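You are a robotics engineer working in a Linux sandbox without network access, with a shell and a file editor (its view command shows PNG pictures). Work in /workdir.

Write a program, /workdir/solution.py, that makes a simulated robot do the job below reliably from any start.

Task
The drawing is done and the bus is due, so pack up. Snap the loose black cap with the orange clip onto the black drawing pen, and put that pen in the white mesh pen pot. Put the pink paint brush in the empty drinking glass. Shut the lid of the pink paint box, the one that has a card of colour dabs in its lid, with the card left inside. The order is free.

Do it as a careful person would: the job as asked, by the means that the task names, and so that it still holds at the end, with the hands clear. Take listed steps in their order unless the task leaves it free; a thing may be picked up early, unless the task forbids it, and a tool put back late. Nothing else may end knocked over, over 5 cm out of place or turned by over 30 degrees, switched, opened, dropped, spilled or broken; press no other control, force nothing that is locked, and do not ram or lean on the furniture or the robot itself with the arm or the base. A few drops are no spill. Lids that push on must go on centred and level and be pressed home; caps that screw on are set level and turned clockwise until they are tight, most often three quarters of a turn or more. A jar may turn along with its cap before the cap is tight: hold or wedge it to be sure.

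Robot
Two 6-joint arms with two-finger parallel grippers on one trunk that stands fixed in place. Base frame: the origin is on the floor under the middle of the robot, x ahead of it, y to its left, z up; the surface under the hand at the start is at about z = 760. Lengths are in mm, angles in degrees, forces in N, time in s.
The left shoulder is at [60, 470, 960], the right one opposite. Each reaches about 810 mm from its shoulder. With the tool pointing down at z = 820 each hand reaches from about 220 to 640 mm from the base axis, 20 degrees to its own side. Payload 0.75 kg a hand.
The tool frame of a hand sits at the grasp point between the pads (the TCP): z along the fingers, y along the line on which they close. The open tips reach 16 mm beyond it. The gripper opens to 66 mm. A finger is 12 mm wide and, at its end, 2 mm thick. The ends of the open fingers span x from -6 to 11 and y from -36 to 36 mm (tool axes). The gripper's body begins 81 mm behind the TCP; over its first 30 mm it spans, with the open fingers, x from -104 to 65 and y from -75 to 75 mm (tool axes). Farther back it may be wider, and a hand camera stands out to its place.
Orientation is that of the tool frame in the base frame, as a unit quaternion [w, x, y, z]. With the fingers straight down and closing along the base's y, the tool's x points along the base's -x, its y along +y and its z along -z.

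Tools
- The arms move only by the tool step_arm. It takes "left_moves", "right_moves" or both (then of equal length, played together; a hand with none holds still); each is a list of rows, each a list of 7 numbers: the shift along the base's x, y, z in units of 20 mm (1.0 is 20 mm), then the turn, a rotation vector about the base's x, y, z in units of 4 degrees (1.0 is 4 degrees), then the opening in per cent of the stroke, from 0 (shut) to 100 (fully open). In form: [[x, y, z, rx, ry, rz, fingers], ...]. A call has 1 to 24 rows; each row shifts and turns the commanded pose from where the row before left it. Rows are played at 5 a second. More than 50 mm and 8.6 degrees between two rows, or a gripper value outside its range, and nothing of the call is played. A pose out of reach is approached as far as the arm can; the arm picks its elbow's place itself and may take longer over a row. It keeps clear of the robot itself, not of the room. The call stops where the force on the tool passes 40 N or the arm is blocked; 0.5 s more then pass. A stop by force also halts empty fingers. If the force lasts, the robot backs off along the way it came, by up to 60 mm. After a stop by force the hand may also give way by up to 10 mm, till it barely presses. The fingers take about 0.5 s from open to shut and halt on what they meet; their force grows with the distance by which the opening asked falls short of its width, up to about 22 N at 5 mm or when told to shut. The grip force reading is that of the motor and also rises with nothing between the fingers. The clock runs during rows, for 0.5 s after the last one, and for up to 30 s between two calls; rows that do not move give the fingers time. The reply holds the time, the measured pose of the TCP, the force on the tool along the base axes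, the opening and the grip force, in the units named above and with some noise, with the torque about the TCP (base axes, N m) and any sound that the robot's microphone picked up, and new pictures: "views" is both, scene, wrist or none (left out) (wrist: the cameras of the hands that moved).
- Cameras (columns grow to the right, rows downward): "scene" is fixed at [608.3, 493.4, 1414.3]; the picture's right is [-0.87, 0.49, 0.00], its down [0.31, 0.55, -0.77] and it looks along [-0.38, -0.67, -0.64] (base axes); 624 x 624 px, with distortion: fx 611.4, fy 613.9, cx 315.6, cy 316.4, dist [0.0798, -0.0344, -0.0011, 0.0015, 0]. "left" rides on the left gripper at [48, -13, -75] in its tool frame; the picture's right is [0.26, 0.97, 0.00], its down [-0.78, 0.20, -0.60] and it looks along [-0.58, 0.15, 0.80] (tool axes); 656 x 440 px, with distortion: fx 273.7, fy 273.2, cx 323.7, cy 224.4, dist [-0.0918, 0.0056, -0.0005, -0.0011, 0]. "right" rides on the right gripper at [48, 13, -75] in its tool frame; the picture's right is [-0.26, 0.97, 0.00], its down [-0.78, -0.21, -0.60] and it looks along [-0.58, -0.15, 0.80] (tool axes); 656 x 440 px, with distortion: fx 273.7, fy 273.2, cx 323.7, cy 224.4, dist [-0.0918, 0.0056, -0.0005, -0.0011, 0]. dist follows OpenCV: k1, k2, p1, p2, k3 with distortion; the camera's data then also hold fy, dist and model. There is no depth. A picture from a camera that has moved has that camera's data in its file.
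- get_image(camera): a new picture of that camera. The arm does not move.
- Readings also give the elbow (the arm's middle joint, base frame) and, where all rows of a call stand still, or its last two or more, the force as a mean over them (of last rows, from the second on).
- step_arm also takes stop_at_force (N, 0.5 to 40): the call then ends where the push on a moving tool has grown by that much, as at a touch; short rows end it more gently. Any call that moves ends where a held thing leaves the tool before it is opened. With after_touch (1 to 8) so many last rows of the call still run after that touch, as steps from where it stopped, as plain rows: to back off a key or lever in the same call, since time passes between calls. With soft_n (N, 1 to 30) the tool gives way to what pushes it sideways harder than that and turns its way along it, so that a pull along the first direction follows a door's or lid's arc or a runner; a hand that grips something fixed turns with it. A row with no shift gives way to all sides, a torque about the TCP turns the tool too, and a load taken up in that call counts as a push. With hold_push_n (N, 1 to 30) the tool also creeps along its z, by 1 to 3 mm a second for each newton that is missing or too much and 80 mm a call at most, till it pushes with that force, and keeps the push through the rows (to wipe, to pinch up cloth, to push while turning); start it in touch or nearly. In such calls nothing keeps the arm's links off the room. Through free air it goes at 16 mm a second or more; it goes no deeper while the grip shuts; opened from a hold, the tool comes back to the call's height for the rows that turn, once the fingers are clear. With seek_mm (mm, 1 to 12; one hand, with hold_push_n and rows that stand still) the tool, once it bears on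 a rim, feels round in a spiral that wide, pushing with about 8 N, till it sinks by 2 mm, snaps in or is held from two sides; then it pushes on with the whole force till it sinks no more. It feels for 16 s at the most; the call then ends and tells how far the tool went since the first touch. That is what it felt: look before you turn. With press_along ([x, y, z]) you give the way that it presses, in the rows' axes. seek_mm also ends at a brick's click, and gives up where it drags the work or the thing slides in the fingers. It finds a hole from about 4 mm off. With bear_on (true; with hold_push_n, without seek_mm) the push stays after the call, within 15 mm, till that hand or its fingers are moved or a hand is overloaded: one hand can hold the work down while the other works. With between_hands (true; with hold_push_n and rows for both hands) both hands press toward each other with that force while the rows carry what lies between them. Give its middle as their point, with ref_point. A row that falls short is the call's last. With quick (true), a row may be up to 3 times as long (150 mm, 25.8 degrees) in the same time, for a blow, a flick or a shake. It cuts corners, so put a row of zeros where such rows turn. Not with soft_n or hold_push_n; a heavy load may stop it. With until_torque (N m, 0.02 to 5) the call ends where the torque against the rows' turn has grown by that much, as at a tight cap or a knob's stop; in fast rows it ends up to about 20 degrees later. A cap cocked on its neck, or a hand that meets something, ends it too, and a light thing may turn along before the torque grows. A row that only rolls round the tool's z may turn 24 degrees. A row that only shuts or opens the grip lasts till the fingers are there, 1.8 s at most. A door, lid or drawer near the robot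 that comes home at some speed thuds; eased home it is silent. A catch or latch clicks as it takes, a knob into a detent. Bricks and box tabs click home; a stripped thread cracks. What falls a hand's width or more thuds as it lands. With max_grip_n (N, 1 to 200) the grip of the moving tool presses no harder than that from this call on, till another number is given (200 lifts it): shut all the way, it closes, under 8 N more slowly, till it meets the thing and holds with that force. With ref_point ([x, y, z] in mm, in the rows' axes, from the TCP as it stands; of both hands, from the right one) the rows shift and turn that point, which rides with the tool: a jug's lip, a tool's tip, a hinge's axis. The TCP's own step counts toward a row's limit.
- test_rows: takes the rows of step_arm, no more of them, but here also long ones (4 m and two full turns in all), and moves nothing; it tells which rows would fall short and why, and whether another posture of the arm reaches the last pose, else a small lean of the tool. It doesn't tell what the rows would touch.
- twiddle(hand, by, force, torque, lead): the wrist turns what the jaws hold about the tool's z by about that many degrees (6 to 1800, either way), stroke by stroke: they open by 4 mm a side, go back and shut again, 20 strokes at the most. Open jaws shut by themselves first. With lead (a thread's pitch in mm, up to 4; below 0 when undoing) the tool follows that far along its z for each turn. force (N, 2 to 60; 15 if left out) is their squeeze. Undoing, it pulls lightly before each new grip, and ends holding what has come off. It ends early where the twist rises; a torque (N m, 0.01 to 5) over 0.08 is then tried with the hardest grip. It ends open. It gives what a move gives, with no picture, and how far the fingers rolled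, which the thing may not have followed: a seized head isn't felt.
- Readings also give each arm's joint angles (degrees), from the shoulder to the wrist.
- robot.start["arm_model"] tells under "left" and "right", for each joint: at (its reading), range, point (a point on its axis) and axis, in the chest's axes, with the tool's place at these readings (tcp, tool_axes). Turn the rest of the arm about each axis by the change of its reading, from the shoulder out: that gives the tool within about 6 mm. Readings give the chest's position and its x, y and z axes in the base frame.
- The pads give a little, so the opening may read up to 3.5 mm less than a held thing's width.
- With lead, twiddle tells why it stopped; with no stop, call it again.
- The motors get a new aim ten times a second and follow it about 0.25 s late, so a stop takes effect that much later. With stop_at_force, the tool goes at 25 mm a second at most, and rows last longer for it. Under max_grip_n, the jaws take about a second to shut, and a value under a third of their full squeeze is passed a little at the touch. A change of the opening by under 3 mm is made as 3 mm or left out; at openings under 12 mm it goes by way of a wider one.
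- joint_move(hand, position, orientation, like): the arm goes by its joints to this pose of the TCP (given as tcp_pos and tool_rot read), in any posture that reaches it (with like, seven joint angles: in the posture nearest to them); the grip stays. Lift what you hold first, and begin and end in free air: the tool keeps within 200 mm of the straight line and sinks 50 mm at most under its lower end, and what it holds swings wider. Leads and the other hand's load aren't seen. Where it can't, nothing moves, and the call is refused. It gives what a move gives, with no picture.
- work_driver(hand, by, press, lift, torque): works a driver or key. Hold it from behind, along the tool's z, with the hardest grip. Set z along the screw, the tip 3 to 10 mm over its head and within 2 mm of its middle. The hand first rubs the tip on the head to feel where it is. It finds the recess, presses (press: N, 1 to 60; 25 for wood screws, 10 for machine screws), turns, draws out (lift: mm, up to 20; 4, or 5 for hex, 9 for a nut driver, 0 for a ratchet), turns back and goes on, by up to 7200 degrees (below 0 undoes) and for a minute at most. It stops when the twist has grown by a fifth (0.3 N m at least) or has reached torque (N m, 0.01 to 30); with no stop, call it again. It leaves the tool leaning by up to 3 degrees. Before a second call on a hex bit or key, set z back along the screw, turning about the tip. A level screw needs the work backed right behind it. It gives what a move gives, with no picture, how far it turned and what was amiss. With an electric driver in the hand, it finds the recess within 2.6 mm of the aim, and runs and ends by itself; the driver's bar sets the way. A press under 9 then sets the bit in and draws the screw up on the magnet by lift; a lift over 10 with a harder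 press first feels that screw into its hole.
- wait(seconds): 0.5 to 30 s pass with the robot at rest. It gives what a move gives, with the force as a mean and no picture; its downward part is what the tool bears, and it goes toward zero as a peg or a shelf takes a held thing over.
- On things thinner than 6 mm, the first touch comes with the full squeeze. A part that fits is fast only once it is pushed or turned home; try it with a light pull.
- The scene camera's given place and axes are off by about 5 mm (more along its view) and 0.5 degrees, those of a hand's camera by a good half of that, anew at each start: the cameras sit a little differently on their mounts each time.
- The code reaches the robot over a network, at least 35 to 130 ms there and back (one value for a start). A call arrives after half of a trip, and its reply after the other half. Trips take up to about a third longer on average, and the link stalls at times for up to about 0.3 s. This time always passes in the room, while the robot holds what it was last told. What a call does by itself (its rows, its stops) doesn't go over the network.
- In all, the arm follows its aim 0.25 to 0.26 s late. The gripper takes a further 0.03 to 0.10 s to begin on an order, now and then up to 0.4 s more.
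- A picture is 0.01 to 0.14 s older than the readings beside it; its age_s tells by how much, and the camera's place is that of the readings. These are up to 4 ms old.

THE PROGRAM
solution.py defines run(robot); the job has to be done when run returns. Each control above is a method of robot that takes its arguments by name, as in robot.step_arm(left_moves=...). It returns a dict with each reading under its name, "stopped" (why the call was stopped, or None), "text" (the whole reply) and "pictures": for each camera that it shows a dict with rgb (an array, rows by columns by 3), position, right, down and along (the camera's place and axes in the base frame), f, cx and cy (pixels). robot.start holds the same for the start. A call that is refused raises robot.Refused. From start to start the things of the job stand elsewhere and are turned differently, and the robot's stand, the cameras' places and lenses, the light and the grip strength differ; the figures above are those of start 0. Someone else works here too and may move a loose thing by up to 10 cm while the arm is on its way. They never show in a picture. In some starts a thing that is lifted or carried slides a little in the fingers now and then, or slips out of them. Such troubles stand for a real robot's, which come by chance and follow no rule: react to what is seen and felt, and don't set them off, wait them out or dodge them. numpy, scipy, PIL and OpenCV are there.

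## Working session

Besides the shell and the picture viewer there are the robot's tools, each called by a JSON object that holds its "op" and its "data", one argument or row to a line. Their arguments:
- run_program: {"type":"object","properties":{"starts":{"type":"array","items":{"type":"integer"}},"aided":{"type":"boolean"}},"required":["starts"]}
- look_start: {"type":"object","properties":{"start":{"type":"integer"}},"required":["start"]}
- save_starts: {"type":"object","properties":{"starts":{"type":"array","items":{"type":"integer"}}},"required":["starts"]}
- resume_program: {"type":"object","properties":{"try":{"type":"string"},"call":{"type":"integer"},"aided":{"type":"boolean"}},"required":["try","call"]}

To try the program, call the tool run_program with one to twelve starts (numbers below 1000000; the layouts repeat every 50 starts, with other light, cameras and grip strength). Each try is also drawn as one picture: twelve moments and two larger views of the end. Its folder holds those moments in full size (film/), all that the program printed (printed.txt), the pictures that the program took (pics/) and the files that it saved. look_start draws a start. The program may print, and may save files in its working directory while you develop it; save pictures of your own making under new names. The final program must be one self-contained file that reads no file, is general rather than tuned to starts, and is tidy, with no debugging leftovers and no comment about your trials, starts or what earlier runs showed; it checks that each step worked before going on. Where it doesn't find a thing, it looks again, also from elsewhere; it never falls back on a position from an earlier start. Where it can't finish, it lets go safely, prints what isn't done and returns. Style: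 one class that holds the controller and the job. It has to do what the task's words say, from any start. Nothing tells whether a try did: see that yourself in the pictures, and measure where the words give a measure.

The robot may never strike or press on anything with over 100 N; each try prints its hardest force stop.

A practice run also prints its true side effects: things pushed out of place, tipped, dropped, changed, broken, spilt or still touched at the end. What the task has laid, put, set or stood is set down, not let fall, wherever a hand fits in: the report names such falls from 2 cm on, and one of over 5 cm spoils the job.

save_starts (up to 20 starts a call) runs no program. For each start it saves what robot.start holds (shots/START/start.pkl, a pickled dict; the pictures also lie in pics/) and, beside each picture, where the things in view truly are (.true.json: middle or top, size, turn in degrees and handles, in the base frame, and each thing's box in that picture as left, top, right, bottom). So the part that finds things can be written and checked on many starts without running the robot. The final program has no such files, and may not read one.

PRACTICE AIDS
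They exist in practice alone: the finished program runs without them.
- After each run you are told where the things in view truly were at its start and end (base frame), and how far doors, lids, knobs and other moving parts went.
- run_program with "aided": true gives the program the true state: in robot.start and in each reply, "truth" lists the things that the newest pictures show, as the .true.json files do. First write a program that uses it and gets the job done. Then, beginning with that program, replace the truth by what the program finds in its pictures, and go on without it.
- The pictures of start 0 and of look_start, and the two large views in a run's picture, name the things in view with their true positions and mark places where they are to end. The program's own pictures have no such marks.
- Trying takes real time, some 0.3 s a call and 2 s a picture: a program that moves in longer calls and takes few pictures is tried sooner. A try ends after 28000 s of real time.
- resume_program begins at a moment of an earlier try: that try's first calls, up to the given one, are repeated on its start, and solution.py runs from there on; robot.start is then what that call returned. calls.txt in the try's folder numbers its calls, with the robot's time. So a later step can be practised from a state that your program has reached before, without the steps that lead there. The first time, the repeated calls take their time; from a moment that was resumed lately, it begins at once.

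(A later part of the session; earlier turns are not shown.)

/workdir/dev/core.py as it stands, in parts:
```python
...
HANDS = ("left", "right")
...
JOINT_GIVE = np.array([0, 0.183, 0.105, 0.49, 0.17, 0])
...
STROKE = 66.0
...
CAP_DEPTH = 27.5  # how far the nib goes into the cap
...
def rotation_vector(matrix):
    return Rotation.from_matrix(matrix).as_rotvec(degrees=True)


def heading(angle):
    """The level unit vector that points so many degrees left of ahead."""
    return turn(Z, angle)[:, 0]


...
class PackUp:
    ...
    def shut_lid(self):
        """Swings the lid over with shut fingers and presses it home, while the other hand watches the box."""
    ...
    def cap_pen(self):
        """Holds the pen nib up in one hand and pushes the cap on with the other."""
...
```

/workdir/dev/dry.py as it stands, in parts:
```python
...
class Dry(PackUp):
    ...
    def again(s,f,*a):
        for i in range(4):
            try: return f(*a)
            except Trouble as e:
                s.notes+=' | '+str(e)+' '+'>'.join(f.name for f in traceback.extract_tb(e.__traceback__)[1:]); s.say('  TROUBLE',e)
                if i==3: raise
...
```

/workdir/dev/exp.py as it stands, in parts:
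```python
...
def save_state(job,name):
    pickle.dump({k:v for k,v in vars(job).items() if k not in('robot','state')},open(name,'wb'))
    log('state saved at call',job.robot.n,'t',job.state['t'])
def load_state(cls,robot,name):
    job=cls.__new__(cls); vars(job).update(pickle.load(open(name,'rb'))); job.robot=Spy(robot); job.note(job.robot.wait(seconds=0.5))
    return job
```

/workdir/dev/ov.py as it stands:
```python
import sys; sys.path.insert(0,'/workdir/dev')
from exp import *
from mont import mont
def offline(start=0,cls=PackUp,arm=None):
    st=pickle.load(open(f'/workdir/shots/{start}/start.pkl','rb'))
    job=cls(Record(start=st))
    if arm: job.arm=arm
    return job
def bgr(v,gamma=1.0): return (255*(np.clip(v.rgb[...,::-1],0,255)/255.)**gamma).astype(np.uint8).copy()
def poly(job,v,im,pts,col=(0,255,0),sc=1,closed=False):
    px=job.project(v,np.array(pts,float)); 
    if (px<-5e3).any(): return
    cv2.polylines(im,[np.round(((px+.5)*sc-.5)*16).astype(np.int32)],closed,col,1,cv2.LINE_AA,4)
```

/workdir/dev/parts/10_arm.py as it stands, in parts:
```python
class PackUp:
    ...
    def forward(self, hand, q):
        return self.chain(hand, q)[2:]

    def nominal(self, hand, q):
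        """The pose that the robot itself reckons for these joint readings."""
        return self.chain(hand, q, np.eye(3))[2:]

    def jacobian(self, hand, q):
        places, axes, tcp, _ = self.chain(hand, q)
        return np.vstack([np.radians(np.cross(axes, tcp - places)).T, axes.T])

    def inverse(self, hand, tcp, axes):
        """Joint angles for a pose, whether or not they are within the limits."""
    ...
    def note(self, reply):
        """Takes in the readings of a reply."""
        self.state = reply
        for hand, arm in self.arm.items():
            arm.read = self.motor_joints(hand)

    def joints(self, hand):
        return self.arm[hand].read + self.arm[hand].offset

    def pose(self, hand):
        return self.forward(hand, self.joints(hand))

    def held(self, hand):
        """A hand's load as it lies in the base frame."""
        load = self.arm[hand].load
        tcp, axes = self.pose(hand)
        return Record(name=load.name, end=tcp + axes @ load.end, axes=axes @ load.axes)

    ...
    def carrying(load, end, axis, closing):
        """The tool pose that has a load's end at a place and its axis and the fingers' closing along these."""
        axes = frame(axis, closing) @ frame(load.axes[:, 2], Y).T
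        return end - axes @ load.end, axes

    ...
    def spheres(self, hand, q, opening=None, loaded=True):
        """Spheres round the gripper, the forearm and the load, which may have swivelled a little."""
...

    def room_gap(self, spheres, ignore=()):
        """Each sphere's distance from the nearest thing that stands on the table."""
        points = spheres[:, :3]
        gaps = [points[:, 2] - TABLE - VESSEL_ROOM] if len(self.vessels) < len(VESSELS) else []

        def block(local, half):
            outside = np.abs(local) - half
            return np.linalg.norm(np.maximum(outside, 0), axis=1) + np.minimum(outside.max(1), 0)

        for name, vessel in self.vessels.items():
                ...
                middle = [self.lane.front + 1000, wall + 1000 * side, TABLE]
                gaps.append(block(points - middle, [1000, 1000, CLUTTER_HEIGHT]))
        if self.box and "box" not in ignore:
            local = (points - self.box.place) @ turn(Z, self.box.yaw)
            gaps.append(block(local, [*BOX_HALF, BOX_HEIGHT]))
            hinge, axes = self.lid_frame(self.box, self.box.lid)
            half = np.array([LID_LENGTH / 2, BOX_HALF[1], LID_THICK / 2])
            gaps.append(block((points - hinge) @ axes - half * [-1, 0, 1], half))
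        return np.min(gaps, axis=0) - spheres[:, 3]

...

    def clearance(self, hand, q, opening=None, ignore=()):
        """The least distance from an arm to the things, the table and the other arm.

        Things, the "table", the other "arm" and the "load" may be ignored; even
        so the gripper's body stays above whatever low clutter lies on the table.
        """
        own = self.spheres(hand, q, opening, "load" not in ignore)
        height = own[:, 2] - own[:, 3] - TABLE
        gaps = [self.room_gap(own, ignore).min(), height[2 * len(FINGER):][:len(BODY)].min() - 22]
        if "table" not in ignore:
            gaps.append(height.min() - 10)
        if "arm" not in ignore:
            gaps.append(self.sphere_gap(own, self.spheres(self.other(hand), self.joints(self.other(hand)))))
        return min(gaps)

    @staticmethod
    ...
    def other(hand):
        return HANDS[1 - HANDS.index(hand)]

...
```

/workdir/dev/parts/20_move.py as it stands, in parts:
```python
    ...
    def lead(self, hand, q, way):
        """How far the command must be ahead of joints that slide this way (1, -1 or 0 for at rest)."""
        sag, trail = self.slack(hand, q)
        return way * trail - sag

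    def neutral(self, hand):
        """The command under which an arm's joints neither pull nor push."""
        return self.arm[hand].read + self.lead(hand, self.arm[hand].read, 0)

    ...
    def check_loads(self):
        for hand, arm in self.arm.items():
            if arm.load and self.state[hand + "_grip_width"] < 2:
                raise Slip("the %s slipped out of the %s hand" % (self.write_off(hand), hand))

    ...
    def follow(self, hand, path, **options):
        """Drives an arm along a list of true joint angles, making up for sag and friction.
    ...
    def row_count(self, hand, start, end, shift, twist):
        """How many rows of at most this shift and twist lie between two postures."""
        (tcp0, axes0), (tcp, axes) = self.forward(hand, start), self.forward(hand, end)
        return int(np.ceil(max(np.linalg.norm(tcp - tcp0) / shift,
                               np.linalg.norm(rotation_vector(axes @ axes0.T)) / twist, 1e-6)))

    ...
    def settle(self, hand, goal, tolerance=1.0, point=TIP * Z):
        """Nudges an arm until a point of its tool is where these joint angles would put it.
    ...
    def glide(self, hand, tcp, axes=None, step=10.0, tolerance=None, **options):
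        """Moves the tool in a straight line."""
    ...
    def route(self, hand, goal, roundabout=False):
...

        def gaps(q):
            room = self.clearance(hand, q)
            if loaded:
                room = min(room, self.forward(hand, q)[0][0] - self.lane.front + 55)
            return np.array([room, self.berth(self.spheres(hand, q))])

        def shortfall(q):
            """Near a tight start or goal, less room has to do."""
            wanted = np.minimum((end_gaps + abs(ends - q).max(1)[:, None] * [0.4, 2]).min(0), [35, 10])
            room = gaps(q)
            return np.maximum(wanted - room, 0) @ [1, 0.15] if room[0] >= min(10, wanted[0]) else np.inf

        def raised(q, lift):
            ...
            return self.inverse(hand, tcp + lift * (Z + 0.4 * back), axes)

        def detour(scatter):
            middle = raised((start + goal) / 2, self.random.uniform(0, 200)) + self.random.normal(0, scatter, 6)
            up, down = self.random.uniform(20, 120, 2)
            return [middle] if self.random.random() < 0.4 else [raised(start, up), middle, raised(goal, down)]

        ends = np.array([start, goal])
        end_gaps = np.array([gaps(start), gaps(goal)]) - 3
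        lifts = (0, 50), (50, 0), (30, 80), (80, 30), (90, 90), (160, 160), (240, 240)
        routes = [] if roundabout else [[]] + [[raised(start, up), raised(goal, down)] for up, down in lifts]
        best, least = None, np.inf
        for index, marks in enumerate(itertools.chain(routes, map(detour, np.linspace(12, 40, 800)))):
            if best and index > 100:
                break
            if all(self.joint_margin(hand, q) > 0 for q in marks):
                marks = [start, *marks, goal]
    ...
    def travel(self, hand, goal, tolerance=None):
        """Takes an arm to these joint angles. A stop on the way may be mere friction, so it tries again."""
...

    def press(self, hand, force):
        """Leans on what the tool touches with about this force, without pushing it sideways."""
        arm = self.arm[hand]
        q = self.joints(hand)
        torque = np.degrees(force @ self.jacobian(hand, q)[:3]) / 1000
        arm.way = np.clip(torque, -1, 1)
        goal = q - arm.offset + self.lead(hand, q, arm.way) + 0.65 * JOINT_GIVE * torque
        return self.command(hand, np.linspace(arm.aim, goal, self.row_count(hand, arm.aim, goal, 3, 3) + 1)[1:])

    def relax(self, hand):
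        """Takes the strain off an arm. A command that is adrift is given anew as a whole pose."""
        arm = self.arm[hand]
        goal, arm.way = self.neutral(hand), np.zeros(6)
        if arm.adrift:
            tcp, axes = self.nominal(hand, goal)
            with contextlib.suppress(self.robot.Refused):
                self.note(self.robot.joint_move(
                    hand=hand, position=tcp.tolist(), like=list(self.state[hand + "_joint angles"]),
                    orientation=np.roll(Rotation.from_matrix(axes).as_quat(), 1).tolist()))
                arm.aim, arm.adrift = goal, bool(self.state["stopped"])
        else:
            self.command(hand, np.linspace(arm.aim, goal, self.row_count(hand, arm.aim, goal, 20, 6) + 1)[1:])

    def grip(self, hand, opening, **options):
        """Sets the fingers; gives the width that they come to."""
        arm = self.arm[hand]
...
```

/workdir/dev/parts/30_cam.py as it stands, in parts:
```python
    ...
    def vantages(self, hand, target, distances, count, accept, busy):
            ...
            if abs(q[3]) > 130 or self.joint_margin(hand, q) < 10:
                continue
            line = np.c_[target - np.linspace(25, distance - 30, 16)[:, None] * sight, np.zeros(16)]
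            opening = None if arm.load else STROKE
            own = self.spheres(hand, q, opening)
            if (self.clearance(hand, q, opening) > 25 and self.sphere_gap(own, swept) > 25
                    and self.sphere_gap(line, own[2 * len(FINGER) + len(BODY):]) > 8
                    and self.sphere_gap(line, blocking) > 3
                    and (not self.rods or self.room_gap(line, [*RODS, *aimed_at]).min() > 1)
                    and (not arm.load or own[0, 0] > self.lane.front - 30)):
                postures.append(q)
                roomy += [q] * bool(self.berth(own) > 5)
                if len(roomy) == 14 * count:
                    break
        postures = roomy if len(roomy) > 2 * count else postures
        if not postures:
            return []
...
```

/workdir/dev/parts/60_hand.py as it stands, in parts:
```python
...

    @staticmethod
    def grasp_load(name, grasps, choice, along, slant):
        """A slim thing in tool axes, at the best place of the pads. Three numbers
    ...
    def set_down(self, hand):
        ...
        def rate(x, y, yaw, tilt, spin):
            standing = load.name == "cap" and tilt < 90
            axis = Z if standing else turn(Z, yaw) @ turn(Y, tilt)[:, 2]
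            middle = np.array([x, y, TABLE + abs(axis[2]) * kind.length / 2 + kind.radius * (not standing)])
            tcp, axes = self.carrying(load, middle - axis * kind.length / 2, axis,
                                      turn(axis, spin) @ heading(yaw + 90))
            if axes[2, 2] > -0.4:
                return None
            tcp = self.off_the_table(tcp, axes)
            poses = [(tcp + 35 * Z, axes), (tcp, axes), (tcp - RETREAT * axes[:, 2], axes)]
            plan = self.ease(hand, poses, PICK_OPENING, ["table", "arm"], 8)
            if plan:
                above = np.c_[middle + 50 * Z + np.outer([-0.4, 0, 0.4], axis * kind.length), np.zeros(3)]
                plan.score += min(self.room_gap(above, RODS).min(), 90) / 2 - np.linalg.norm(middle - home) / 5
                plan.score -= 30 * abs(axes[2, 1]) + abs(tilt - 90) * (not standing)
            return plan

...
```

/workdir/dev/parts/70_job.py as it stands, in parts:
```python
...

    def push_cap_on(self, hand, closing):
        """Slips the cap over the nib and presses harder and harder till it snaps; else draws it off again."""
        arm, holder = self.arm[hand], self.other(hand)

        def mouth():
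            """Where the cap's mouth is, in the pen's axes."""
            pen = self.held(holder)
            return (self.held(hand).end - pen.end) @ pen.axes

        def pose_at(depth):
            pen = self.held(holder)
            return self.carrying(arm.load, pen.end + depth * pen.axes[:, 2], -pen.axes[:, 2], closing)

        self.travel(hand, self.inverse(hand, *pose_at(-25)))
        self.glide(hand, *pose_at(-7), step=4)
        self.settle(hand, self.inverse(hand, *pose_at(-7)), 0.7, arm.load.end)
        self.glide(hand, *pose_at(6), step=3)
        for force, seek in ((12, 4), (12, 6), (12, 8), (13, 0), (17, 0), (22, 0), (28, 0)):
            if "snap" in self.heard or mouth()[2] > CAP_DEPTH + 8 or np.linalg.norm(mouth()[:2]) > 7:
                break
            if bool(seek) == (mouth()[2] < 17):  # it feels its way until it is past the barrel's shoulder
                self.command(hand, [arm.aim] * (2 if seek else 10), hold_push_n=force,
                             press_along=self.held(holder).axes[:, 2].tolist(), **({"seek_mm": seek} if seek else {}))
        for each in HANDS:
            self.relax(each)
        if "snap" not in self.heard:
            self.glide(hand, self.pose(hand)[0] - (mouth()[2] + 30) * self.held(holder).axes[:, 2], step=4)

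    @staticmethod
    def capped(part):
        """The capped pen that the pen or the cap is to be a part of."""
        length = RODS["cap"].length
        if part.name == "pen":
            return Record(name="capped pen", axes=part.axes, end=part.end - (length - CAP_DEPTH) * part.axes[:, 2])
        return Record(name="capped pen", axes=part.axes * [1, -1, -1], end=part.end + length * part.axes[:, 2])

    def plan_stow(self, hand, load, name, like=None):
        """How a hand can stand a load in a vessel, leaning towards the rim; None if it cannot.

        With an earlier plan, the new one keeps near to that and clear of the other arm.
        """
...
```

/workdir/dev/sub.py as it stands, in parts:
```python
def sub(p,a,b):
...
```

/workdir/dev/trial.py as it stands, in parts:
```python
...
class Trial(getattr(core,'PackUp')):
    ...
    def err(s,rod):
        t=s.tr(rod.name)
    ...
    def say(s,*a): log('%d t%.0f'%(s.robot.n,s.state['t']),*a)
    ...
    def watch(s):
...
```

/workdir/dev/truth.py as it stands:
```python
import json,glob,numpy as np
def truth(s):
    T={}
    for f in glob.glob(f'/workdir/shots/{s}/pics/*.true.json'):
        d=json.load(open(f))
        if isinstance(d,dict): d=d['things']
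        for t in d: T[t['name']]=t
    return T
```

```bash
cd /workdir/dev; cat sub.py build.sh; cp -r parts parts_v7; grep -n "self.command(\|self.press(\|options\|self.clearance(" parts/*.py | cut -c1-170; cat dry.py | head -80
```

```text
def sub(p,a,b):
    p='/workdir/dev/parts/'+p; s=open(p).read(); assert s.count(a)==1,(p,s.count(a),a); open(p,'w').write(s.replace(a,b))
#!/bin/bash
cd /workdir/dev; cat parts/*.py > core.py; python3 -c "import core"
parts/20_move.py:20:    def command(self, hand, aims, **options):
parts/20_move.py:28:            self.note(self.robot.step_arm(**{hand + "_moves": rows[first:first + 24]}, **options))
parts/20_move.py:31:            if halted or "hold_push_n" in options:
parts/20_move.py:60:    def follow(self, hand, path, **options):
parts/20_move.py:77:        return self.command(hand, aims[1:], **options)
parts/20_move.py:142:    def glide(self, hand, tcp, axes=None, step=10.0, tolerance=None, **options):
parts/20_move.py:148:        done = self.follow(hand, path, **options)
parts/20_move.py:159:            room = self.clearance(hand, q)
parts/20_move.py:219:        return self.command(hand, np.linspace(arm.aim, goal, self.row_count(hand, arm.aim, goal, 3, 3) + 1)[1:])
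parts/20_move.py:233:            self.command(hand, np.linspace(arm.aim, goal, self.row_count(hand, arm.aim, goal, 20, 6) + 1)[1:])
parts/20_move.py:235:    def grip(self, hand, opening, **options):
parts/20_move.py:239:        self.command(hand, [arm.aim], **options)
parts/20_move.py:292:        gap = min(self.clearance(hand, q, opening, ignore) for q in postures)
parts/30_cam.py:49:            if (self.clearance(hand, q, opening) > 25 and self.sphere_gap(own, swept) > 25
parts/70_job.py:50:            if not swung or "click" in self.heard or not self.press(hand, -force * Z):
parts/70_job.py:114:                self.command(hand, [arm.aim] * (2 if seek else 10), hold_push_n=force,
"""Kinematic dry run: no physics, truth instead of vision."""
from ov import *
from truth import truth
import exp
class Dry(PackUp):
    verbose=True
    def setup(s,start):
        s.number=start; s.T=truth(start); s.state=dict(s.state); s.out=[]; s.rows=0; s.looks=0
        g=lambda k:([t for n,t in s.T.items() if k in n] or [None])[0]
        lid=g('box lid'); s.box=Record(place=np.array(lid['pivot'])-[60,80,22],yaw=0.,lid=112.7); x,y,_=s.box.place; s.lane=Record(front=x-60,left=y+210,right=y-640)
        for n,k in (('pot','pen pot'),('glass','drinking')): s.vessels[n]=Record(place=np.r_[g(k)['centre'][:2],TABLE],score=1)
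        def lying(n,c,yaw): a=heading(yaw); return Record(name=n,end=np.r_[c[:2],TABLE+RODS[n].radius]-a*RODS[n].length/2,axes=frame(a,-Z),score=1,sure=False)
        s.rods['pen']=lying('pen',g('drawing pen')['centre'],90); b=g('round paint'); s.rods['brush']=lying('brush',b['centre'],b['yaw'])
        s.rods['cap']=Record(name='cap',end=s.box.place+[-10,-101,0],axes=frame(Z,-Y),score=1,sure=False)
        for h in HANDS: s.park(h)
        return s
    def say(s,*a): s.out.append(' '.join(map(str,a)))
    def follow(s,h,path,**k): s.arm[h].read=np.array(path[-1]); s.arm[h].aim=s.arm[h].read.copy(); s.rows+=len(path); return True
    def command(s,h,aims,**k):
        if 'hold_push_n' in k:
            tcp,ax=s.pose(h); s.follow(h,[s.inverse(h,tcp+23*np.array(k['press_along']),ax)]); s.heard+='snap'
        return True
    def relax(s,h): pass
    def settle(s,*a,**k): pass
    def press(s,*a): s.heard+='click'; return True
    def grip(s,h,o,**k): s.arm[h].opening=o; s.state[h+'_grip_width']=o or 8; return o or 8
    def look(s,h,shown=None): s.looks+=1; return Record(camera=h)
    def sight_pans(s,v,t=0): return None
    def vessel_moved(s,n,v): return False
    def watch_over(s,plan,target,*a):
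        v=super().watch_over(plan,target,*a); h=s.other(plan.hand); c=s.hand_camera(h,s.arm[h].read)[0]; s.say('  watcher',h,v and (round(np.linalg.norm(c-target)),round(90-angle_between(c-target,Z)))); s.blind+=not v; return v
    blind=0
    def locate_rod(s,n,views,*a): s.say('  find',n,[v.camera[0] for v in views]); return [Record(**{**vars(s.rods[n]),'score':1})]
    def locate_vessel(s,n,views,*a): s.say('  find',n,[v.camera[0] for v in views]); return s.vessels[n]
    def streak_in(s,*a): return 1
    def route(s,h,goal,*a):
        s.goal=goal; r=super().route(h,goal,*a)
        if not r: pickle.dump((h,{k:v for k,v in vars(s).items() if k!='robot'}),open('/tmp/route_%d_%d.pkl'%(s.number,s.rows),'wb'))
        return r
    notes=''
    def again(s,f,*a):
        for i in range(4):
            try: return f(*a)
            except Trouble as e:
                s.notes+=' | '+str(e)+' '+'>'.join(f.name for f in traceback.extract_tb(e.__traceback__)[1:]); s.say('  TROUBLE',e)
                if i==3: raise
    def let_go(s,h,**k):
        r=s.held(h); s.say('  let go',h,r.name,np.round(s.middle(r)),np.round(r.axes[:,2],1)); super().let_go(h,**k)
    def rod_moved(s,*a): return False
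    def fit_load(s,load,tcp,axes,views): s.say('  inspect',load.name,len(views)); return Record(name=load.name,end=tcp+axes@load.end,axes=axes@load.axes,score=9)
    def pick(s,rod,plan): s.say('  pick',rod.name,plan.hand,np.round(plan.values,1),'score %.0f'%plan.score,np.round(plan.postures[-1])); super().pick(rod,plan)
    def plan_meeting(s,*a):
        t0=time.process_time(); p=super().plan_meeting(*a); s.say('  meeting',a[0],a[3],p and (round(p.score),np.round(p.values[:7]),np.round(p.holder.postures[0]),np.round(p.mover.postures[1])),'%.1fs'%(time.process_time()-t0)); return p
    def plan_stow(s,h,l,n,like=None):
        p=super().plan_stow(h,l,n,like)
        if l is s.arm[h].load: s.say('  plan_stow',h,n,p and (round(p.score),np.round(p.values),np.round(p.postures[1])))
        return p
def one(start):
    t0=time.process_time(); job=offline(start,Dry).setup(start); res='OK'
    try: [job.again(*a) for a in ((job.shut_lid,),(job.cap_pen,),(job.stow,'capped pen','pot'),(job.stow,'brush','glass'))]; res+=job.notes
    except Trouble as e: res='TROUBLE '+str(e)+' '+'>'.join(f.name for f in traceback.extract_tb(e.__traceback__)); pickle.dump({k:v for k,v in vars(job).items() if k not in('robot',)},open('/tmp/dry%d.pkl'%start,'wb'))
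    except Exception: res=traceback.format_exc()
    return '%d box %s: %s  blind %d rows %d looks %d cpu %.0f'%(start,job.box.place[:2],res,job.blind,job.rows,job.looks,time.process_time()-t0),job.out
if __name__=='__main__':
    from multiprocessing import Pool
    v=sys.argv[1]=='v'; starts=list(map(int,sys.argv[2:])) or range(30)
    for head,out in Pool(2).imap(one,starts):
        print(head,flush=True)
        if v: print('\n'.join(out))
        elif 'OK' not in head: print('\n'.join(out[-2:]))
```

```bash
cd /workdir/dev
python3 - <<'E'
from sub import sub
sub('20_move.py','''    def command(self, hand, aims, **options):
        """Sends rows that take the commanded joint angles through this list."""
        arm = self.arm[hand]
        poses = [self.nominal(hand, q) for q in [arm.aim, *aims]]
        rows = np.array([[*((tcp - tcp0) / 20), *(rotation_vector(axes @ axes0.T) / 4), 100 * arm.opening / STROKE]
                         for (tcp0, axes0), (tcp, axes) in zip(poses, poses[1:])]).tolist()
        arm.aim = aims[-1]
        for first in range(0, len(rows), 24):
            self.note(self.robot.step_arm(**{hand + "_moves": rows[first:first + 24]}, **options))
            self.heard += " ".join(line for line in self.state["text"].splitlines() if "heard" in line)
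            halted = self.state["stopped"] or "out of reach" in self.state["text"]
            if halted or "hold_push_n" in options:
                arm.aim, arm.way, arm.adrift = self.neutral(hand), np.zeros(6), True
                self.arm[self.other(hand)].adrift |= bool(halted)
            self.check_loads()
            if halted:
                return False
        return True
''','''    def rows(self, hand, aims):
        """The rows that take an arm's commanded joint angles through this list."""
        arm = self.arm[hand]
        poses = [self.nominal(hand, q) for q in [arm.aim, *aims]]
        return np.array([[*((tcp - tcp0) / 20), *(rotation_vector(axes @ axes0.T) / 4), 100 * arm.opening / STROKE]
                         for (tcp0, axes0), (tcp, axes) in zip(poses, poses[1:])]).tolist()

    def command(self, aims):
        """Takes the command of one arm or of both through a list of joint angles; tells whether it got through."""
        for first in range(0, max(map(len, aims.values())), 24):
            part = {hand: path[first:first + 24] for hand, path in aims.items()}
            self.note(self.robot.step_arm(**{hand + "_moves": self.rows(hand, part[hand]) for hand in part}))
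            self.heard += " ".join(line for line in self.state["text"].splitlines() if "heard" in line)
            halted = self.state["stopped"] or "out of reach" in self.state["text"]
            for hand, arm in self.arm.items():
                if halted:
                    arm.aim, arm.way, arm.adrift = self.neutral(hand), np.zeros(6), True
                elif hand in part:
                    arm.aim = part[hand][-1]
            self.check_loads()
            if halted:
                return False
        return True
''')
sub('20_move.py','def follow(self, hand, path, **options):','def follow(self, hand, path):')
sub('20_move.py','return self.command(hand, aims[1:], **options)','return self.command({hand: aims[1:]})')
sub('20_move.py','step=10.0, tolerance=None, **options):','step=10.0, tolerance=None):')
sub('20_move.py','done = self.follow(hand, path, **options)','done = self.follow(hand, path)')
sub('20_move.py','''        def gaps(q):
            room = self.clearance(hand, q)
            if loaded:
                room = min(room, self.forward(hand, q)[0][0] - self.lane.front + 55)
            return np.array([room, self.berth(self.spheres(hand, q))])

        def shortfall(q):
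            """Near a tight start or goal, less room has to do."""
            wanted = np.minimum((end_gaps + abs(ends - q).max(1)[:, None] * [0.4, 2]).min(0), [35, 10])
            room = gaps(q)
            return np.maximum(wanted - room, 0) @ [1, 0.15] if room[0] >= min(10, wanted[0]) else np.inf
''','''        def room(q):
            to_edge = [self.forward(hand, q)[0][0] - self.lane.front + 55] if loaded else []
            return np.r_[self.gaps(hand, q), to_edge], self.berth(self.spheres(hand, q))

        def shortfall(q):
            """What the start or the goal is close to may be passed closely near there."""
            away = abs(ends - q).max(1)
            gaps, berth = room(q)
            wanted = np.minimum((end_gaps + 0.4 * away[:, None]).min(0) - 3, 35)
            if (gaps < np.minimum(wanted, 10)).any():
                return np.inf
            return max(*(wanted - gaps), 0) + 0.15 * max(min(*(end_berths + 2 * away - 3), 10) - berth, 0)
''')
sub('20_move.py','end_gaps = np.array([gaps(start), gaps(goal)]) - 3','end_gaps, end_berths = map(np.array, zip(room(start), room(goal)))')
sub('20_move.py','''    def press(self, hand, force):
        """Leans on what the tool touches with about this force, without pushing it sideways."""
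        arm = self.arm[hand]
        q = self.joints(hand)
        torque = np.degrees(force @ self.jacobian(hand, q)[:3]) / 1000
        arm.way = np.clip(torque, -1, 1)
        goal = q - arm.offset + self.lead(hand, q, arm.way) + 0.65 * JOINT_GIVE * torque
        return self.command(hand, np.linspace(arm.aim, goal, self.row_count(hand, arm.aim, goal, 3, 3) + 1)[1:])

    def relax(self, hand):
        """Takes the strain off an arm. A command that is adrift is given anew as a whole pose."""
        arm = self.arm[hand]
        goal, arm.way = self.neutral(hand), np.zeros(6)
        if arm.adrift:
            tcp, axes = self.nominal(hand, goal)
            with contextlib.suppress(self.robot.Refused):
                self.note(self.robot.joint_move(
                    hand=hand, position=tcp.tolist(), like=list(self.state[hand + "_joint angles"]),
                    orientation=np.roll(Rotation.from_matrix(axes).as_quat(), 1).tolist()))
                arm.aim, arm.adrift = goal, bool(self.state["stopped"])
        else:
            self.command(hand, np.linspace(arm.aim, goal, self.row_count(hand, arm.aim, goal, 20, 6) + 1)[1:])

    def grip(self, hand, opening, **options):
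''','''    def press(self, forces):
        """Has one hand or both lean on what they touch with about the force given, without pushing it sideways."""
        goals = {}
        for hand, force in forces.items():
            arm, q = self.arm[hand], self.joints(hand)
            torque = np.degrees(force @ self.jacobian(hand, q)[:3]) / 1000
            arm.way = np.clip(torque, -1, 1)
            goals[hand] = arm.read + self.lead(hand, q, arm.way) + 0.65 * JOINT_GIVE * torque
        count = max(self.row_count(hand, self.arm[hand].aim, goal, 4, 3) for hand, goal in goals.items())
        return self.command({hand: np.linspace(self.arm[hand].aim, goal, count + 1)[1:] for hand, goal in goals.items()})

    def relax(self, *hands):
        """Takes the strain off arms. A command that is adrift is given anew as a whole pose."""
        for hand in hands:
            arm, goal = self.arm[hand], self.neutral(hand)
            if arm.adrift:
                tcp, axes = self.nominal(hand, goal)
                with contextlib.suppress(self.robot.Refused):
                    self.note(self.robot.joint_move(
                        hand=hand, position=tcp.tolist(), like=list(self.state[hand + "_joint angles"]),
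                        orientation=np.roll(Rotation.from_matrix(axes).as_quat(), 1).tolist()))
                    arm.aim, arm.adrift = goal, bool(self.state["stopped"])
        self.press({hand: np.zeros(3) for hand in hands})

    def grip(self, hand, opening):
''')
sub('20_move.py','self.command(hand, [arm.aim], **options)','self.command({hand: [arm.aim]})')
sub('20_move.py','gap = min(self.clearance(hand, q, opening, ignore) for q in postures)','gap = min(self.gaps(hand, q, opening, ignore).min() for q in postures)')
sub('30_cam.py','self.clearance(hand, q, opening) > 25','self.gaps(hand, q, opening).min() > 25')
sub('30_cam.py','self.room_gap(line','self.room_gaps(line')
sub('60_hand.py','self.room_gap(above','self.room_gaps(above')
sub('10_arm.py','''    def room_gap(self, spheres, ignore=()):
        """Each sphere's distance from the nearest thing that stands on the table."""''','''    def room_gaps(self, spheres, ignore=()):
        """How far spheres keep from each thing that stands on the table or beside it."""''')
sub('10_arm.py','return np.min(gaps, axis=0) - spheres[:, 3]','return (gaps - spheres[:, 3]).min(1)')
sub('10_arm.py','''    def clearance(self, hand, q, opening=None, ignore=()):
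        """The least distance from an arm to the things, the table and the other arm.
''','''    def gaps(self, hand, q, opening=None, ignore=()):
        """The distances from an arm to each thing, to the table and to the other arm.
''')
sub('10_arm.py','gaps = [self.room_gap(own, ignore).min(), height','gaps = [*self.room_gaps(own, ignore), height')
sub('10_arm.py','        return min(gaps)\n','        return np.array(gaps)\n')
sub('70_job.py','not self.press(hand, -force * Z)','not self.press({hand: -force * Z})')
s=open('parts/70_job.py').read()
a=s.index('    def push_cap_on'); b=s.index('    @staticmethod\n    def capped')
s=s[:a]+'''    def push_cap_on(self, hand, closing):
        """Works the cap over the nib and presses harder and harder till it snaps; else draws it off again."""
        holder = self.other(hand)
        if self.work_cap_over(hand, closing):
            for force in range(3, 34, 3):
                push = force * self.held(holder).axes[:, 2]
                astray = self.cap_mouth(hand)[2] > CAP_DEPTH + 8 or np.linalg.norm(self.cap_mouth(hand)[:2]) > 7
                if "snap" in self.heard or astray or not self.press({hand: push, holder: -push}):
                    break
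            self.relax(*HANDS)
        if "snap" not in self.heard:
            back = (self.cap_mouth(hand)[2] + 30) * self.held(holder).axes[:, 2]
            self.glide(hand, self.pose(hand)[0] - back, step=4)

    def cap_mouth(self, hand):
        """Where the mouth of the cap in this hand is, in the axes of the pen in the other."""
        pen = self.held(self.other(hand))
        return (self.held(hand).end - pen.end) @ pen.axes

    def work_cap_over(self, hand, closing):
        """Lowers the cap over the nib and circles it lightly till it sinks past the barrel's shoulder; tells if it has."""
        load, pen = self.arm[hand].load, self.held(self.other(hand))

        def pose_at(depth, aside=np.zeros(3)):
            return self.carrying(load, pen.end + pen.axes @ (aside + depth * Z), -pen.axes[:, 2], closing)

        self.travel(hand, self.inverse(hand, *pose_at(-25)))
        self.glide(hand, *pose_at(-7), step=4)
        self.settle(hand, self.inverse(hand, *pose_at(-7)), 0.7, load.end)
        for widest in (2.5, 4, 5.5):
            self.glide(hand, *pose_at(5), step=3)
            for top in np.arange(5, 24, 2.5):
                parts = np.arange(1, 25) / 24
                radii = widest * (parts if top % 5 else 1 - parts)
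                circling = [self.inverse(hand, *pose_at(top + 2.5 * part, radius * heading(1080 * part)))
                            for part, radius in zip(parts, radii)]
                if not self.follow(hand, circling) or self.cap_mouth(hand)[2] < top - 3:
                    break
                if self.cap_mouth(hand)[2] > 18:
                    return self.glide(hand, *pose_at(CAP_DEPTH - 5), step=2)
        return False

'''+s[b:]
open('parts/70_job.py','w').write(s)
E
./build.sh; cat ov.py truth.py | head -40; python3 - <<'E'
import json
d=json.load(open('/workdir/shots/0/pics/000_scene.true.json')) if __import__('os').path.exists('/workdir/shots/0/pics/000_scene.true.json') else None
for t in d if isinstance(d,list) else d.get('things',[]):
    if 'pen' in t['name']: print(t)
E
```

```text
import sys; sys.path.insert(0,'/workdir/dev')
from exp import *
from mont import mont
def offline(start=0,cls=PackUp,arm=None):
    st=pickle.load(open(f'/workdir/shots/{start}/start.pkl','rb'))
    job=cls(Record(start=st))
    if arm: job.arm=arm
    return job
def bgr(v,gamma=1.0): return (255*(np.clip(v.rgb[...,::-1],0,255)/255.)**gamma).astype(np.uint8).copy()
def poly(job,v,im,pts,col=(0,255,0),sc=1,closed=False):
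    px=job.project(v,np.array(pts,float)); 
    if (px<-5e3).any(): return
    cv2.polylines(im,[np.round(((px+.5)*sc-.5)*16).astype(np.int32)],closed,col,1,cv2.LINE_AA,4)
import json,glob,numpy as np
def truth(s):
    T={}
    for f in glob.glob(f'/workdir/shots/{s}/pics/*.true.json'):
        d=json.load(open(f))
        if isinstance(d,dict): d=d['things']
        for t in d: T[t['name']]=t
    return T
{'name': 'black drawing pen', 'centre': [480.0, -103.0, 765.0], 'size': [10.0, 10.0, 127.0], 'yaw': 0.0, 'tilt': 90, 'foot_top_z': [760.0, 770.0], 'box': [171, 377, 193, 410]}
{'name': 'pen pot', 'centre': [560.0, -130.0, 809.0], 'size': [80.0, 80.0, 98.0], 'yaw': -90.0, 'tilt': 0, 'foot_top_z': [760.0, 858.0], 'box': [74, 344, 155, 442]}
```

```bash
cd /workdir/dev; python3 - <<'E'
s=open('trial.py').read()
s=s.replace('''    def command(s,h,aims,**k):
        try: return super().command(h,aims,**k)
        finally:
            s.watch()
            if 'hold_push_n' in k and all(a.load for a in s.arm.values()):
                pen=s.held(s.other(h)); s.say('    push',k['hold_push_n'],k.get('seek_mm'),np.round((s.held(h).end-pen.end)@pen.axes,1))
''','''    def command(s,aims):
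        try: return super().command(aims)
        finally:
            s.watch()
            if s.pushing and all(a.load for a in s.arm.values()) and s.cap_mouth(s.pushing)[2]>0: s.depths=s.depths+['%.0f'%s.cap_mouth(s.pushing)[2]]
    depths=[]
    def work_cap_over(s,h,c):
        s.depths=[]; r=super().work_cap_over(h,c); s.say('    worked over',r,' '.join(s.depths),np.round(s.cap_mouth(h),1)); s.depths=[]; return r
    def press(s,forces):
        r=super().press(forces)
        if s.pushing and all(a.load for a in s.arm.values()): s.say('    press %.0f'%np.linalg.norm(forces.get(s.pushing,0)),np.round(s.cap_mouth(s.pushing),1),'nib z %.0f'%s.held(s.other(s.pushing)).end[2],'F',*[round(np.linalg.norm(s.state[h+'_contact_force'])) for h in HANDS])
        return r
''')
open('trial.py','w').write(s)
E
cat > bench.py <<'E'
from trial import *
class Bench(Trial):
    offsets=[(0,0),(2,0),(0,2),(-2,0),(0,-2),(2,2),(-2,-2),(3,0),(0,3),(-3,0),(0,-3),(0,0)]
    def push_cap_on(s,h,c):
        holder=s.other(h); base=s.arm[holder].load; save_state(s,'met.state')
        for dx,dy in s.offsets:
            s.pushing=h
            s.arm[holder].load=Record(name='pen',end=base.end+dx*np.cross(Y,base.axes[:,2])+dy*Y,axes=base.axes)
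            s.say('BENCH',dx,dy,'pen',s.err(s.held(holder)),'cap',s.err(s.held(h)))
            s.work_cap_over(h,c)
            s.glide(h,s.pose(h)[0]-(s.cap_mouth(h)[2]+25)*s.held(holder).axes[:,2],step=4)
        s.arm[holder].load=base
        super().push_cap_on(h,c)
    def travel(s,h,goal,tolerance=None):
        if s.pushing and abs(goal-s.joints(h)).max()<4: return s.follow(h,[goal])
        return super().travel(h,goal,tolerance)
E
grep -n "state saved" ../runs/033_start3/out.txt ../runs/033_start14/out.txt
cat > ../solution.py <<'E'
import sys; sys.path.insert(0,'/workdir/dev')
from bench import *
def run(robot):
    job=load_state(Bench,robot,'/workdir/runs/033_start3/shut_lid.state'); job.cap_pen()
E
```

```text
../runs/033_start3/out.txt:4:state saved at call 95 t 164.4
../runs/033_start3/out.txt:10:state saved at call 114 t 210.4
../runs/033_start3/out.txt:106:state saved at call 495 t 1110.3
../runs/033_start3/out.txt:121:state saved at call 568 t 1264.9
../runs/033_start3/out.txt:139:state saved at call 629 t 1380.1
../runs/033_start14/out.txt:4:state saved at call 96 t 175.7
../runs/033_start14/out.txt:10:state saved at call 116 t 222.0
../runs/033_start14/out.txt:70:state saved at call 350 t 758.5
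../runs/033_start14/out.txt:83:state saved at call 385 t 818.0
../runs/033_start14/out.txt:100:state saved at call 442 t 925.1
```

{"op": "resume_program", "data": {
  "try": "033_start3",
  "call": 114,
  "aided": true
}}

```text
start 3: the program crashed; ended at 985 s after 284 calls; force stops 0; side effects: pen is still touched; picture: runs/034_start3/film.png
truly, at the start (base frame, mm): black drawing pen middle [480.0, -103.0, 765.0], turned 0.0 degrees; pen pot middle [560.0, -130.0, 809.0], turned -90.0 degrees; round paint brush middle [339.0, -243.0, 763.0], turned 72.0 degrees; drinking glass middle [449.0, -241.0, 813.0], turned -38.0 degrees; new paint box lid middle [489.0, 80.0, 836.0], turned to 112.7 degrees (shut 0.0, open 185.0); new olive paint pan middle [375.0, 74.0, 775.0], turned -90.0 degrees; new umber paint pan middle [375.0, 92.0, 775.0], turned -90.0 degrees; new sepia paint pan middle [375.0, 55.0, 775.0], turned -90.0 degrees; new sap green paint pan middle [375.0, 111.0, 775.0], turned -90.0 degrees; new slate paint pan middle [375.0, 37.0, 775.0], turned -90.0 degrees; new sienna paint pan middle [375.0, 130.0, 775.0], turned -90.0 degrees; new black paint pan middle [375.0, 18.0, 775.0], turned -90.0 degrees; new turquoise paint pan middle [396.0, 74.0, 775.0], turned -90.0 degrees; new indigo paint pan middle [396.0, 92.0, 775.0], turned -90.0 degrees; colour swatch card middle [487.0, 80.0, 834.0], turned -90.0 degrees; new mint green paint pan middle [396.0, 55.0, 775.0], turned -90.0 degrees
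truly, at the end (base frame, mm): black drawing pen middle [430.0, -431.0, 865.0], turned 53.0 degrees; pen pot middle [560.0, -130.0, 809.0], turned -90.0 degrees; round paint brush middle [339.0, -243.0, 763.0], turned 72.0 degrees; drinking glass middle [449.0, -241.0, 813.0], turned -38.0 degrees; new paint box lid middle [398.0, 82.0, 788.0], turned to -0.0 degrees (shut 0.0, open 185.0); black pen cap middle [358.0, -82.0, 778.0], turned -64.0 degrees; desk lamp plug middle [390.0, -410.0, 772.0], turned -90.0 degrees; desk lamp cord middle [340.0, -532.0, 767.0]; new paint box middle [399.0, 82.0, 771.0], turned -90.0 degrees; pocket journal middle [676.0, -434.0, 767.0], turned 110.0 degrees; desk lamp switch middle [395.0, -721.0, 782.0], slid to -0.0 (shut 0.0, open 2.0); used paint box lid middle [645.0, 68.0, 773.0], turned to 183.2 degrees (shut 0.0, open 185.0); desk lamp middle [479.0, -740.0, 988.0], turned 110.0 degrees; pocket journal cover middle [723.0, -564.0, 767.0], turned to 180.0 degrees (shut 0.0, open 180.0); used sand paint pan middle [728.0, 18.0, 775.0], turned 90.0 degrees; used deep yellow paint pan middle [728.0, 37.0, 775.0], turned 90.0 degrees
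truly, parts that move: new paint box lid turns from 0 (shut) to 185 (open) degrees: 112.7 at the start, -0 to 112.7 on the way, -0 at the end; desk lamp switch slides from 0 (shut) to 2 (open) mm: -0 at the start, -0 to -0 on the way, -0 at the end; pocket journal cover turns from 0 (shut) to 180 (open) degrees: 180 at the start, 180 to 180 on the way, 180 at the end; top sketchbook page turns from 0 (shut) to 178 (open) degrees: -0 at the start, -0 to -0 on the way, -0 at the end; used paint box lid turns from 0 (shut) to 185 (open) degrees: 183.2 at the start, 183.2 to 183.2 on the way, 183.2 at the end
Traceback (most recent call last):
  File "solution.py", line 4, in run
    job=load_state(Bench,robot,'/workdir/runs/033_start3/shut_lid.state'); job.cap_pen()
                                                                           ~~~~~~~~~~~^^
  File "/workdir/dev/core.py", line 1696, in cap_pen
    raise Trouble("the cap did not snap on")
core.Trouble: the cap did not snap on
```

```bash
cd /workdir; cut -c1-220 runs/034_start3/out.txt
```

```text
12 t231     check pot False rrr here 0.27 seen 0.6 around 0.27 seen 0.6
12 t231 found cap 0.42 err [-0.6  0.8  0.5] tilt 0/0 3 views
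22 t251     check pot False rrr here 0.32 seen 0.8 around 0.32 seen 0.8
22 t251     check glass False rrr here 0.41 seen 0.8 around 0.41 seen 0.8
22 t251 found pen 0.25 err [2.8 1.6 0. ] tilt 90/90 3 views
22 t251   pick pen right [  0.6   1.    0.7 -18.   -0.3] score 16 [ 44.  41.  84. -13.  36. -36.]
28 t266   hover moved False 0.20 [-0.4  0.1  0. ]
32 t271     grip right 8.2 tip z 2.0
34 t274   picked along 58.5 off 5.8 slant 81.8 width 8.2
34 t274   pick cap left [ 0.2  0.9  1.  -0.1 -0.7] score 17 [ 54.  50.  65.   8.  51. -28.]
40 t290   hover moved False 0.17 [0. 1. 0.]
42 t294     grip left 10.9 tip z 16.2
44 t297   picked along 25.1 off -3.1 slant 163.3 width 10.9
44 t297   meeting (88, array([398., -56., 803., -93., 164.,  50., -90.]))
56 t350   inspect pen 8.7 3 | was along 58.5 off 5.8 slant 81.8 err [-1.1 -0.6 -0.5] tilt 16/15 | now along 59.3 off 6.5 slant 81.8 err [-0.6 -0.   0.2] tilt 16/15
state saved at call 56 t 349.5
56 t350 BENCH 0 0 pen err [-0.6 -0.   0.2] tilt 16/15 cap err [-0.7 -1.7 -1.4] tilt 67/67
78 t431     worked over False 4 5 7 11 11 13 15 17 19 0 2 2 4 4 [ 4.1 -2.4  4.2]
79 t433 BENCH 2 0 pen err [ 1.1  0.3 -0.4] tilt 16/16 cap err [-0.9  2.5 -1.1] tilt 16/16
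91 t476     worked over True 1 6 8 10 13 15 17 21 22 [-0.3 -1.5 21.5]
92 t480 BENCH 0 2 pen err [ 0.8 -2.3  1. ] tilt 16/16 cap err [-0.6  2.9 -1.2] tilt 16/16
114 t555     worked over True 3 5 7 9 10 10 4 3 7 10 12 14 17 19 21 [ 3.3  2.6 21.4]
115 t558 BENCH -2 0 pen err [-2.1 -1.7  1. ] tilt 16/16 cap err [-0.7  3.  -1.6] tilt 16/18
131 t605     worked over True 4 3 7 9 11 14 16 20 20 [ 1.8 -3.1 20.1]
132 t608 BENCH 0 -2 pen err [-1.3  1.1  0.1] tilt 16/16 cap err [-0.7  3.5 -1.8] tilt 16/18
148 t656     worked over True 2 5 6 7 11 13 15 18 22 [ 1.6 -0.9 22.1]
149 t658 BENCH 2 2 pen err [ 2.1 -1.1  0.7] tilt 16/16 cap err [-1.1  2.7 -1.4] tilt 17/18
166 t712     worked over True 1 3 5 8 11 14 15 18 21 20 [ 2.9  3.  19.6]
167 t715 BENCH -2 -2 pen err [-3.5 -0.4  0.7] tilt 16/16 cap err [-1.1  3.4 -1.8] tilt 16/17
181 t747     worked over False 4 1 0 1 1 2 4 [-2.1 -5.3  3.6]
182 t749 BENCH 3 0 pen err [2.  0.8 0. ] tilt 16/16 cap err [-1.4  2.8 -1. ] tilt 16/17
197 t786     worked over False 3 0 0 2 4 1 2 4 [ 2.3 -1.3  3.6]
198 t788 BENCH 0 3 pen err [ 1.1 -3.1  1. ] tilt 16/16 cap err [-0.3  2.9  0.5] tilt 16/16
215 t836     worked over False 5 3 4 3 1 2 2 5 9 9 [8.  2.1 9.3]
216 t839 BENCH -3 0 pen err [-3.  -2.5  1.3] tilt 16/16 cap err [-0.6  2.7 -0.2] tilt 16/16
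230 t871     worked over False 4 0 2 3 1 [-2.9 -2.2  0.8]
231 t873 BENCH 0 -3 pen err [-2.3  1.7 -0. ] tilt 16/16 cap err [-0.7  2.7  0.4] tilt 17/17
244 t900     worked over False 4 1 2 1 0 [0.7 0.8 0.4]
245 t902 BENCH 0 0 pen err [-0.5 -1.   0.8] tilt 16/16 cap err [-0.1  3.4 -0. ] tilt 17/17
258 t929     worked over False 0 [ 0.8 -0.6  0.5]
272 t958     worked over False 1 1 0 [ 0.7 -1.4  0.1]
273 t960   set down left cap
281 t979   let go left cap [766.0, 804.0] err [-0.5  2.9  1.1] tilt 1/1
```

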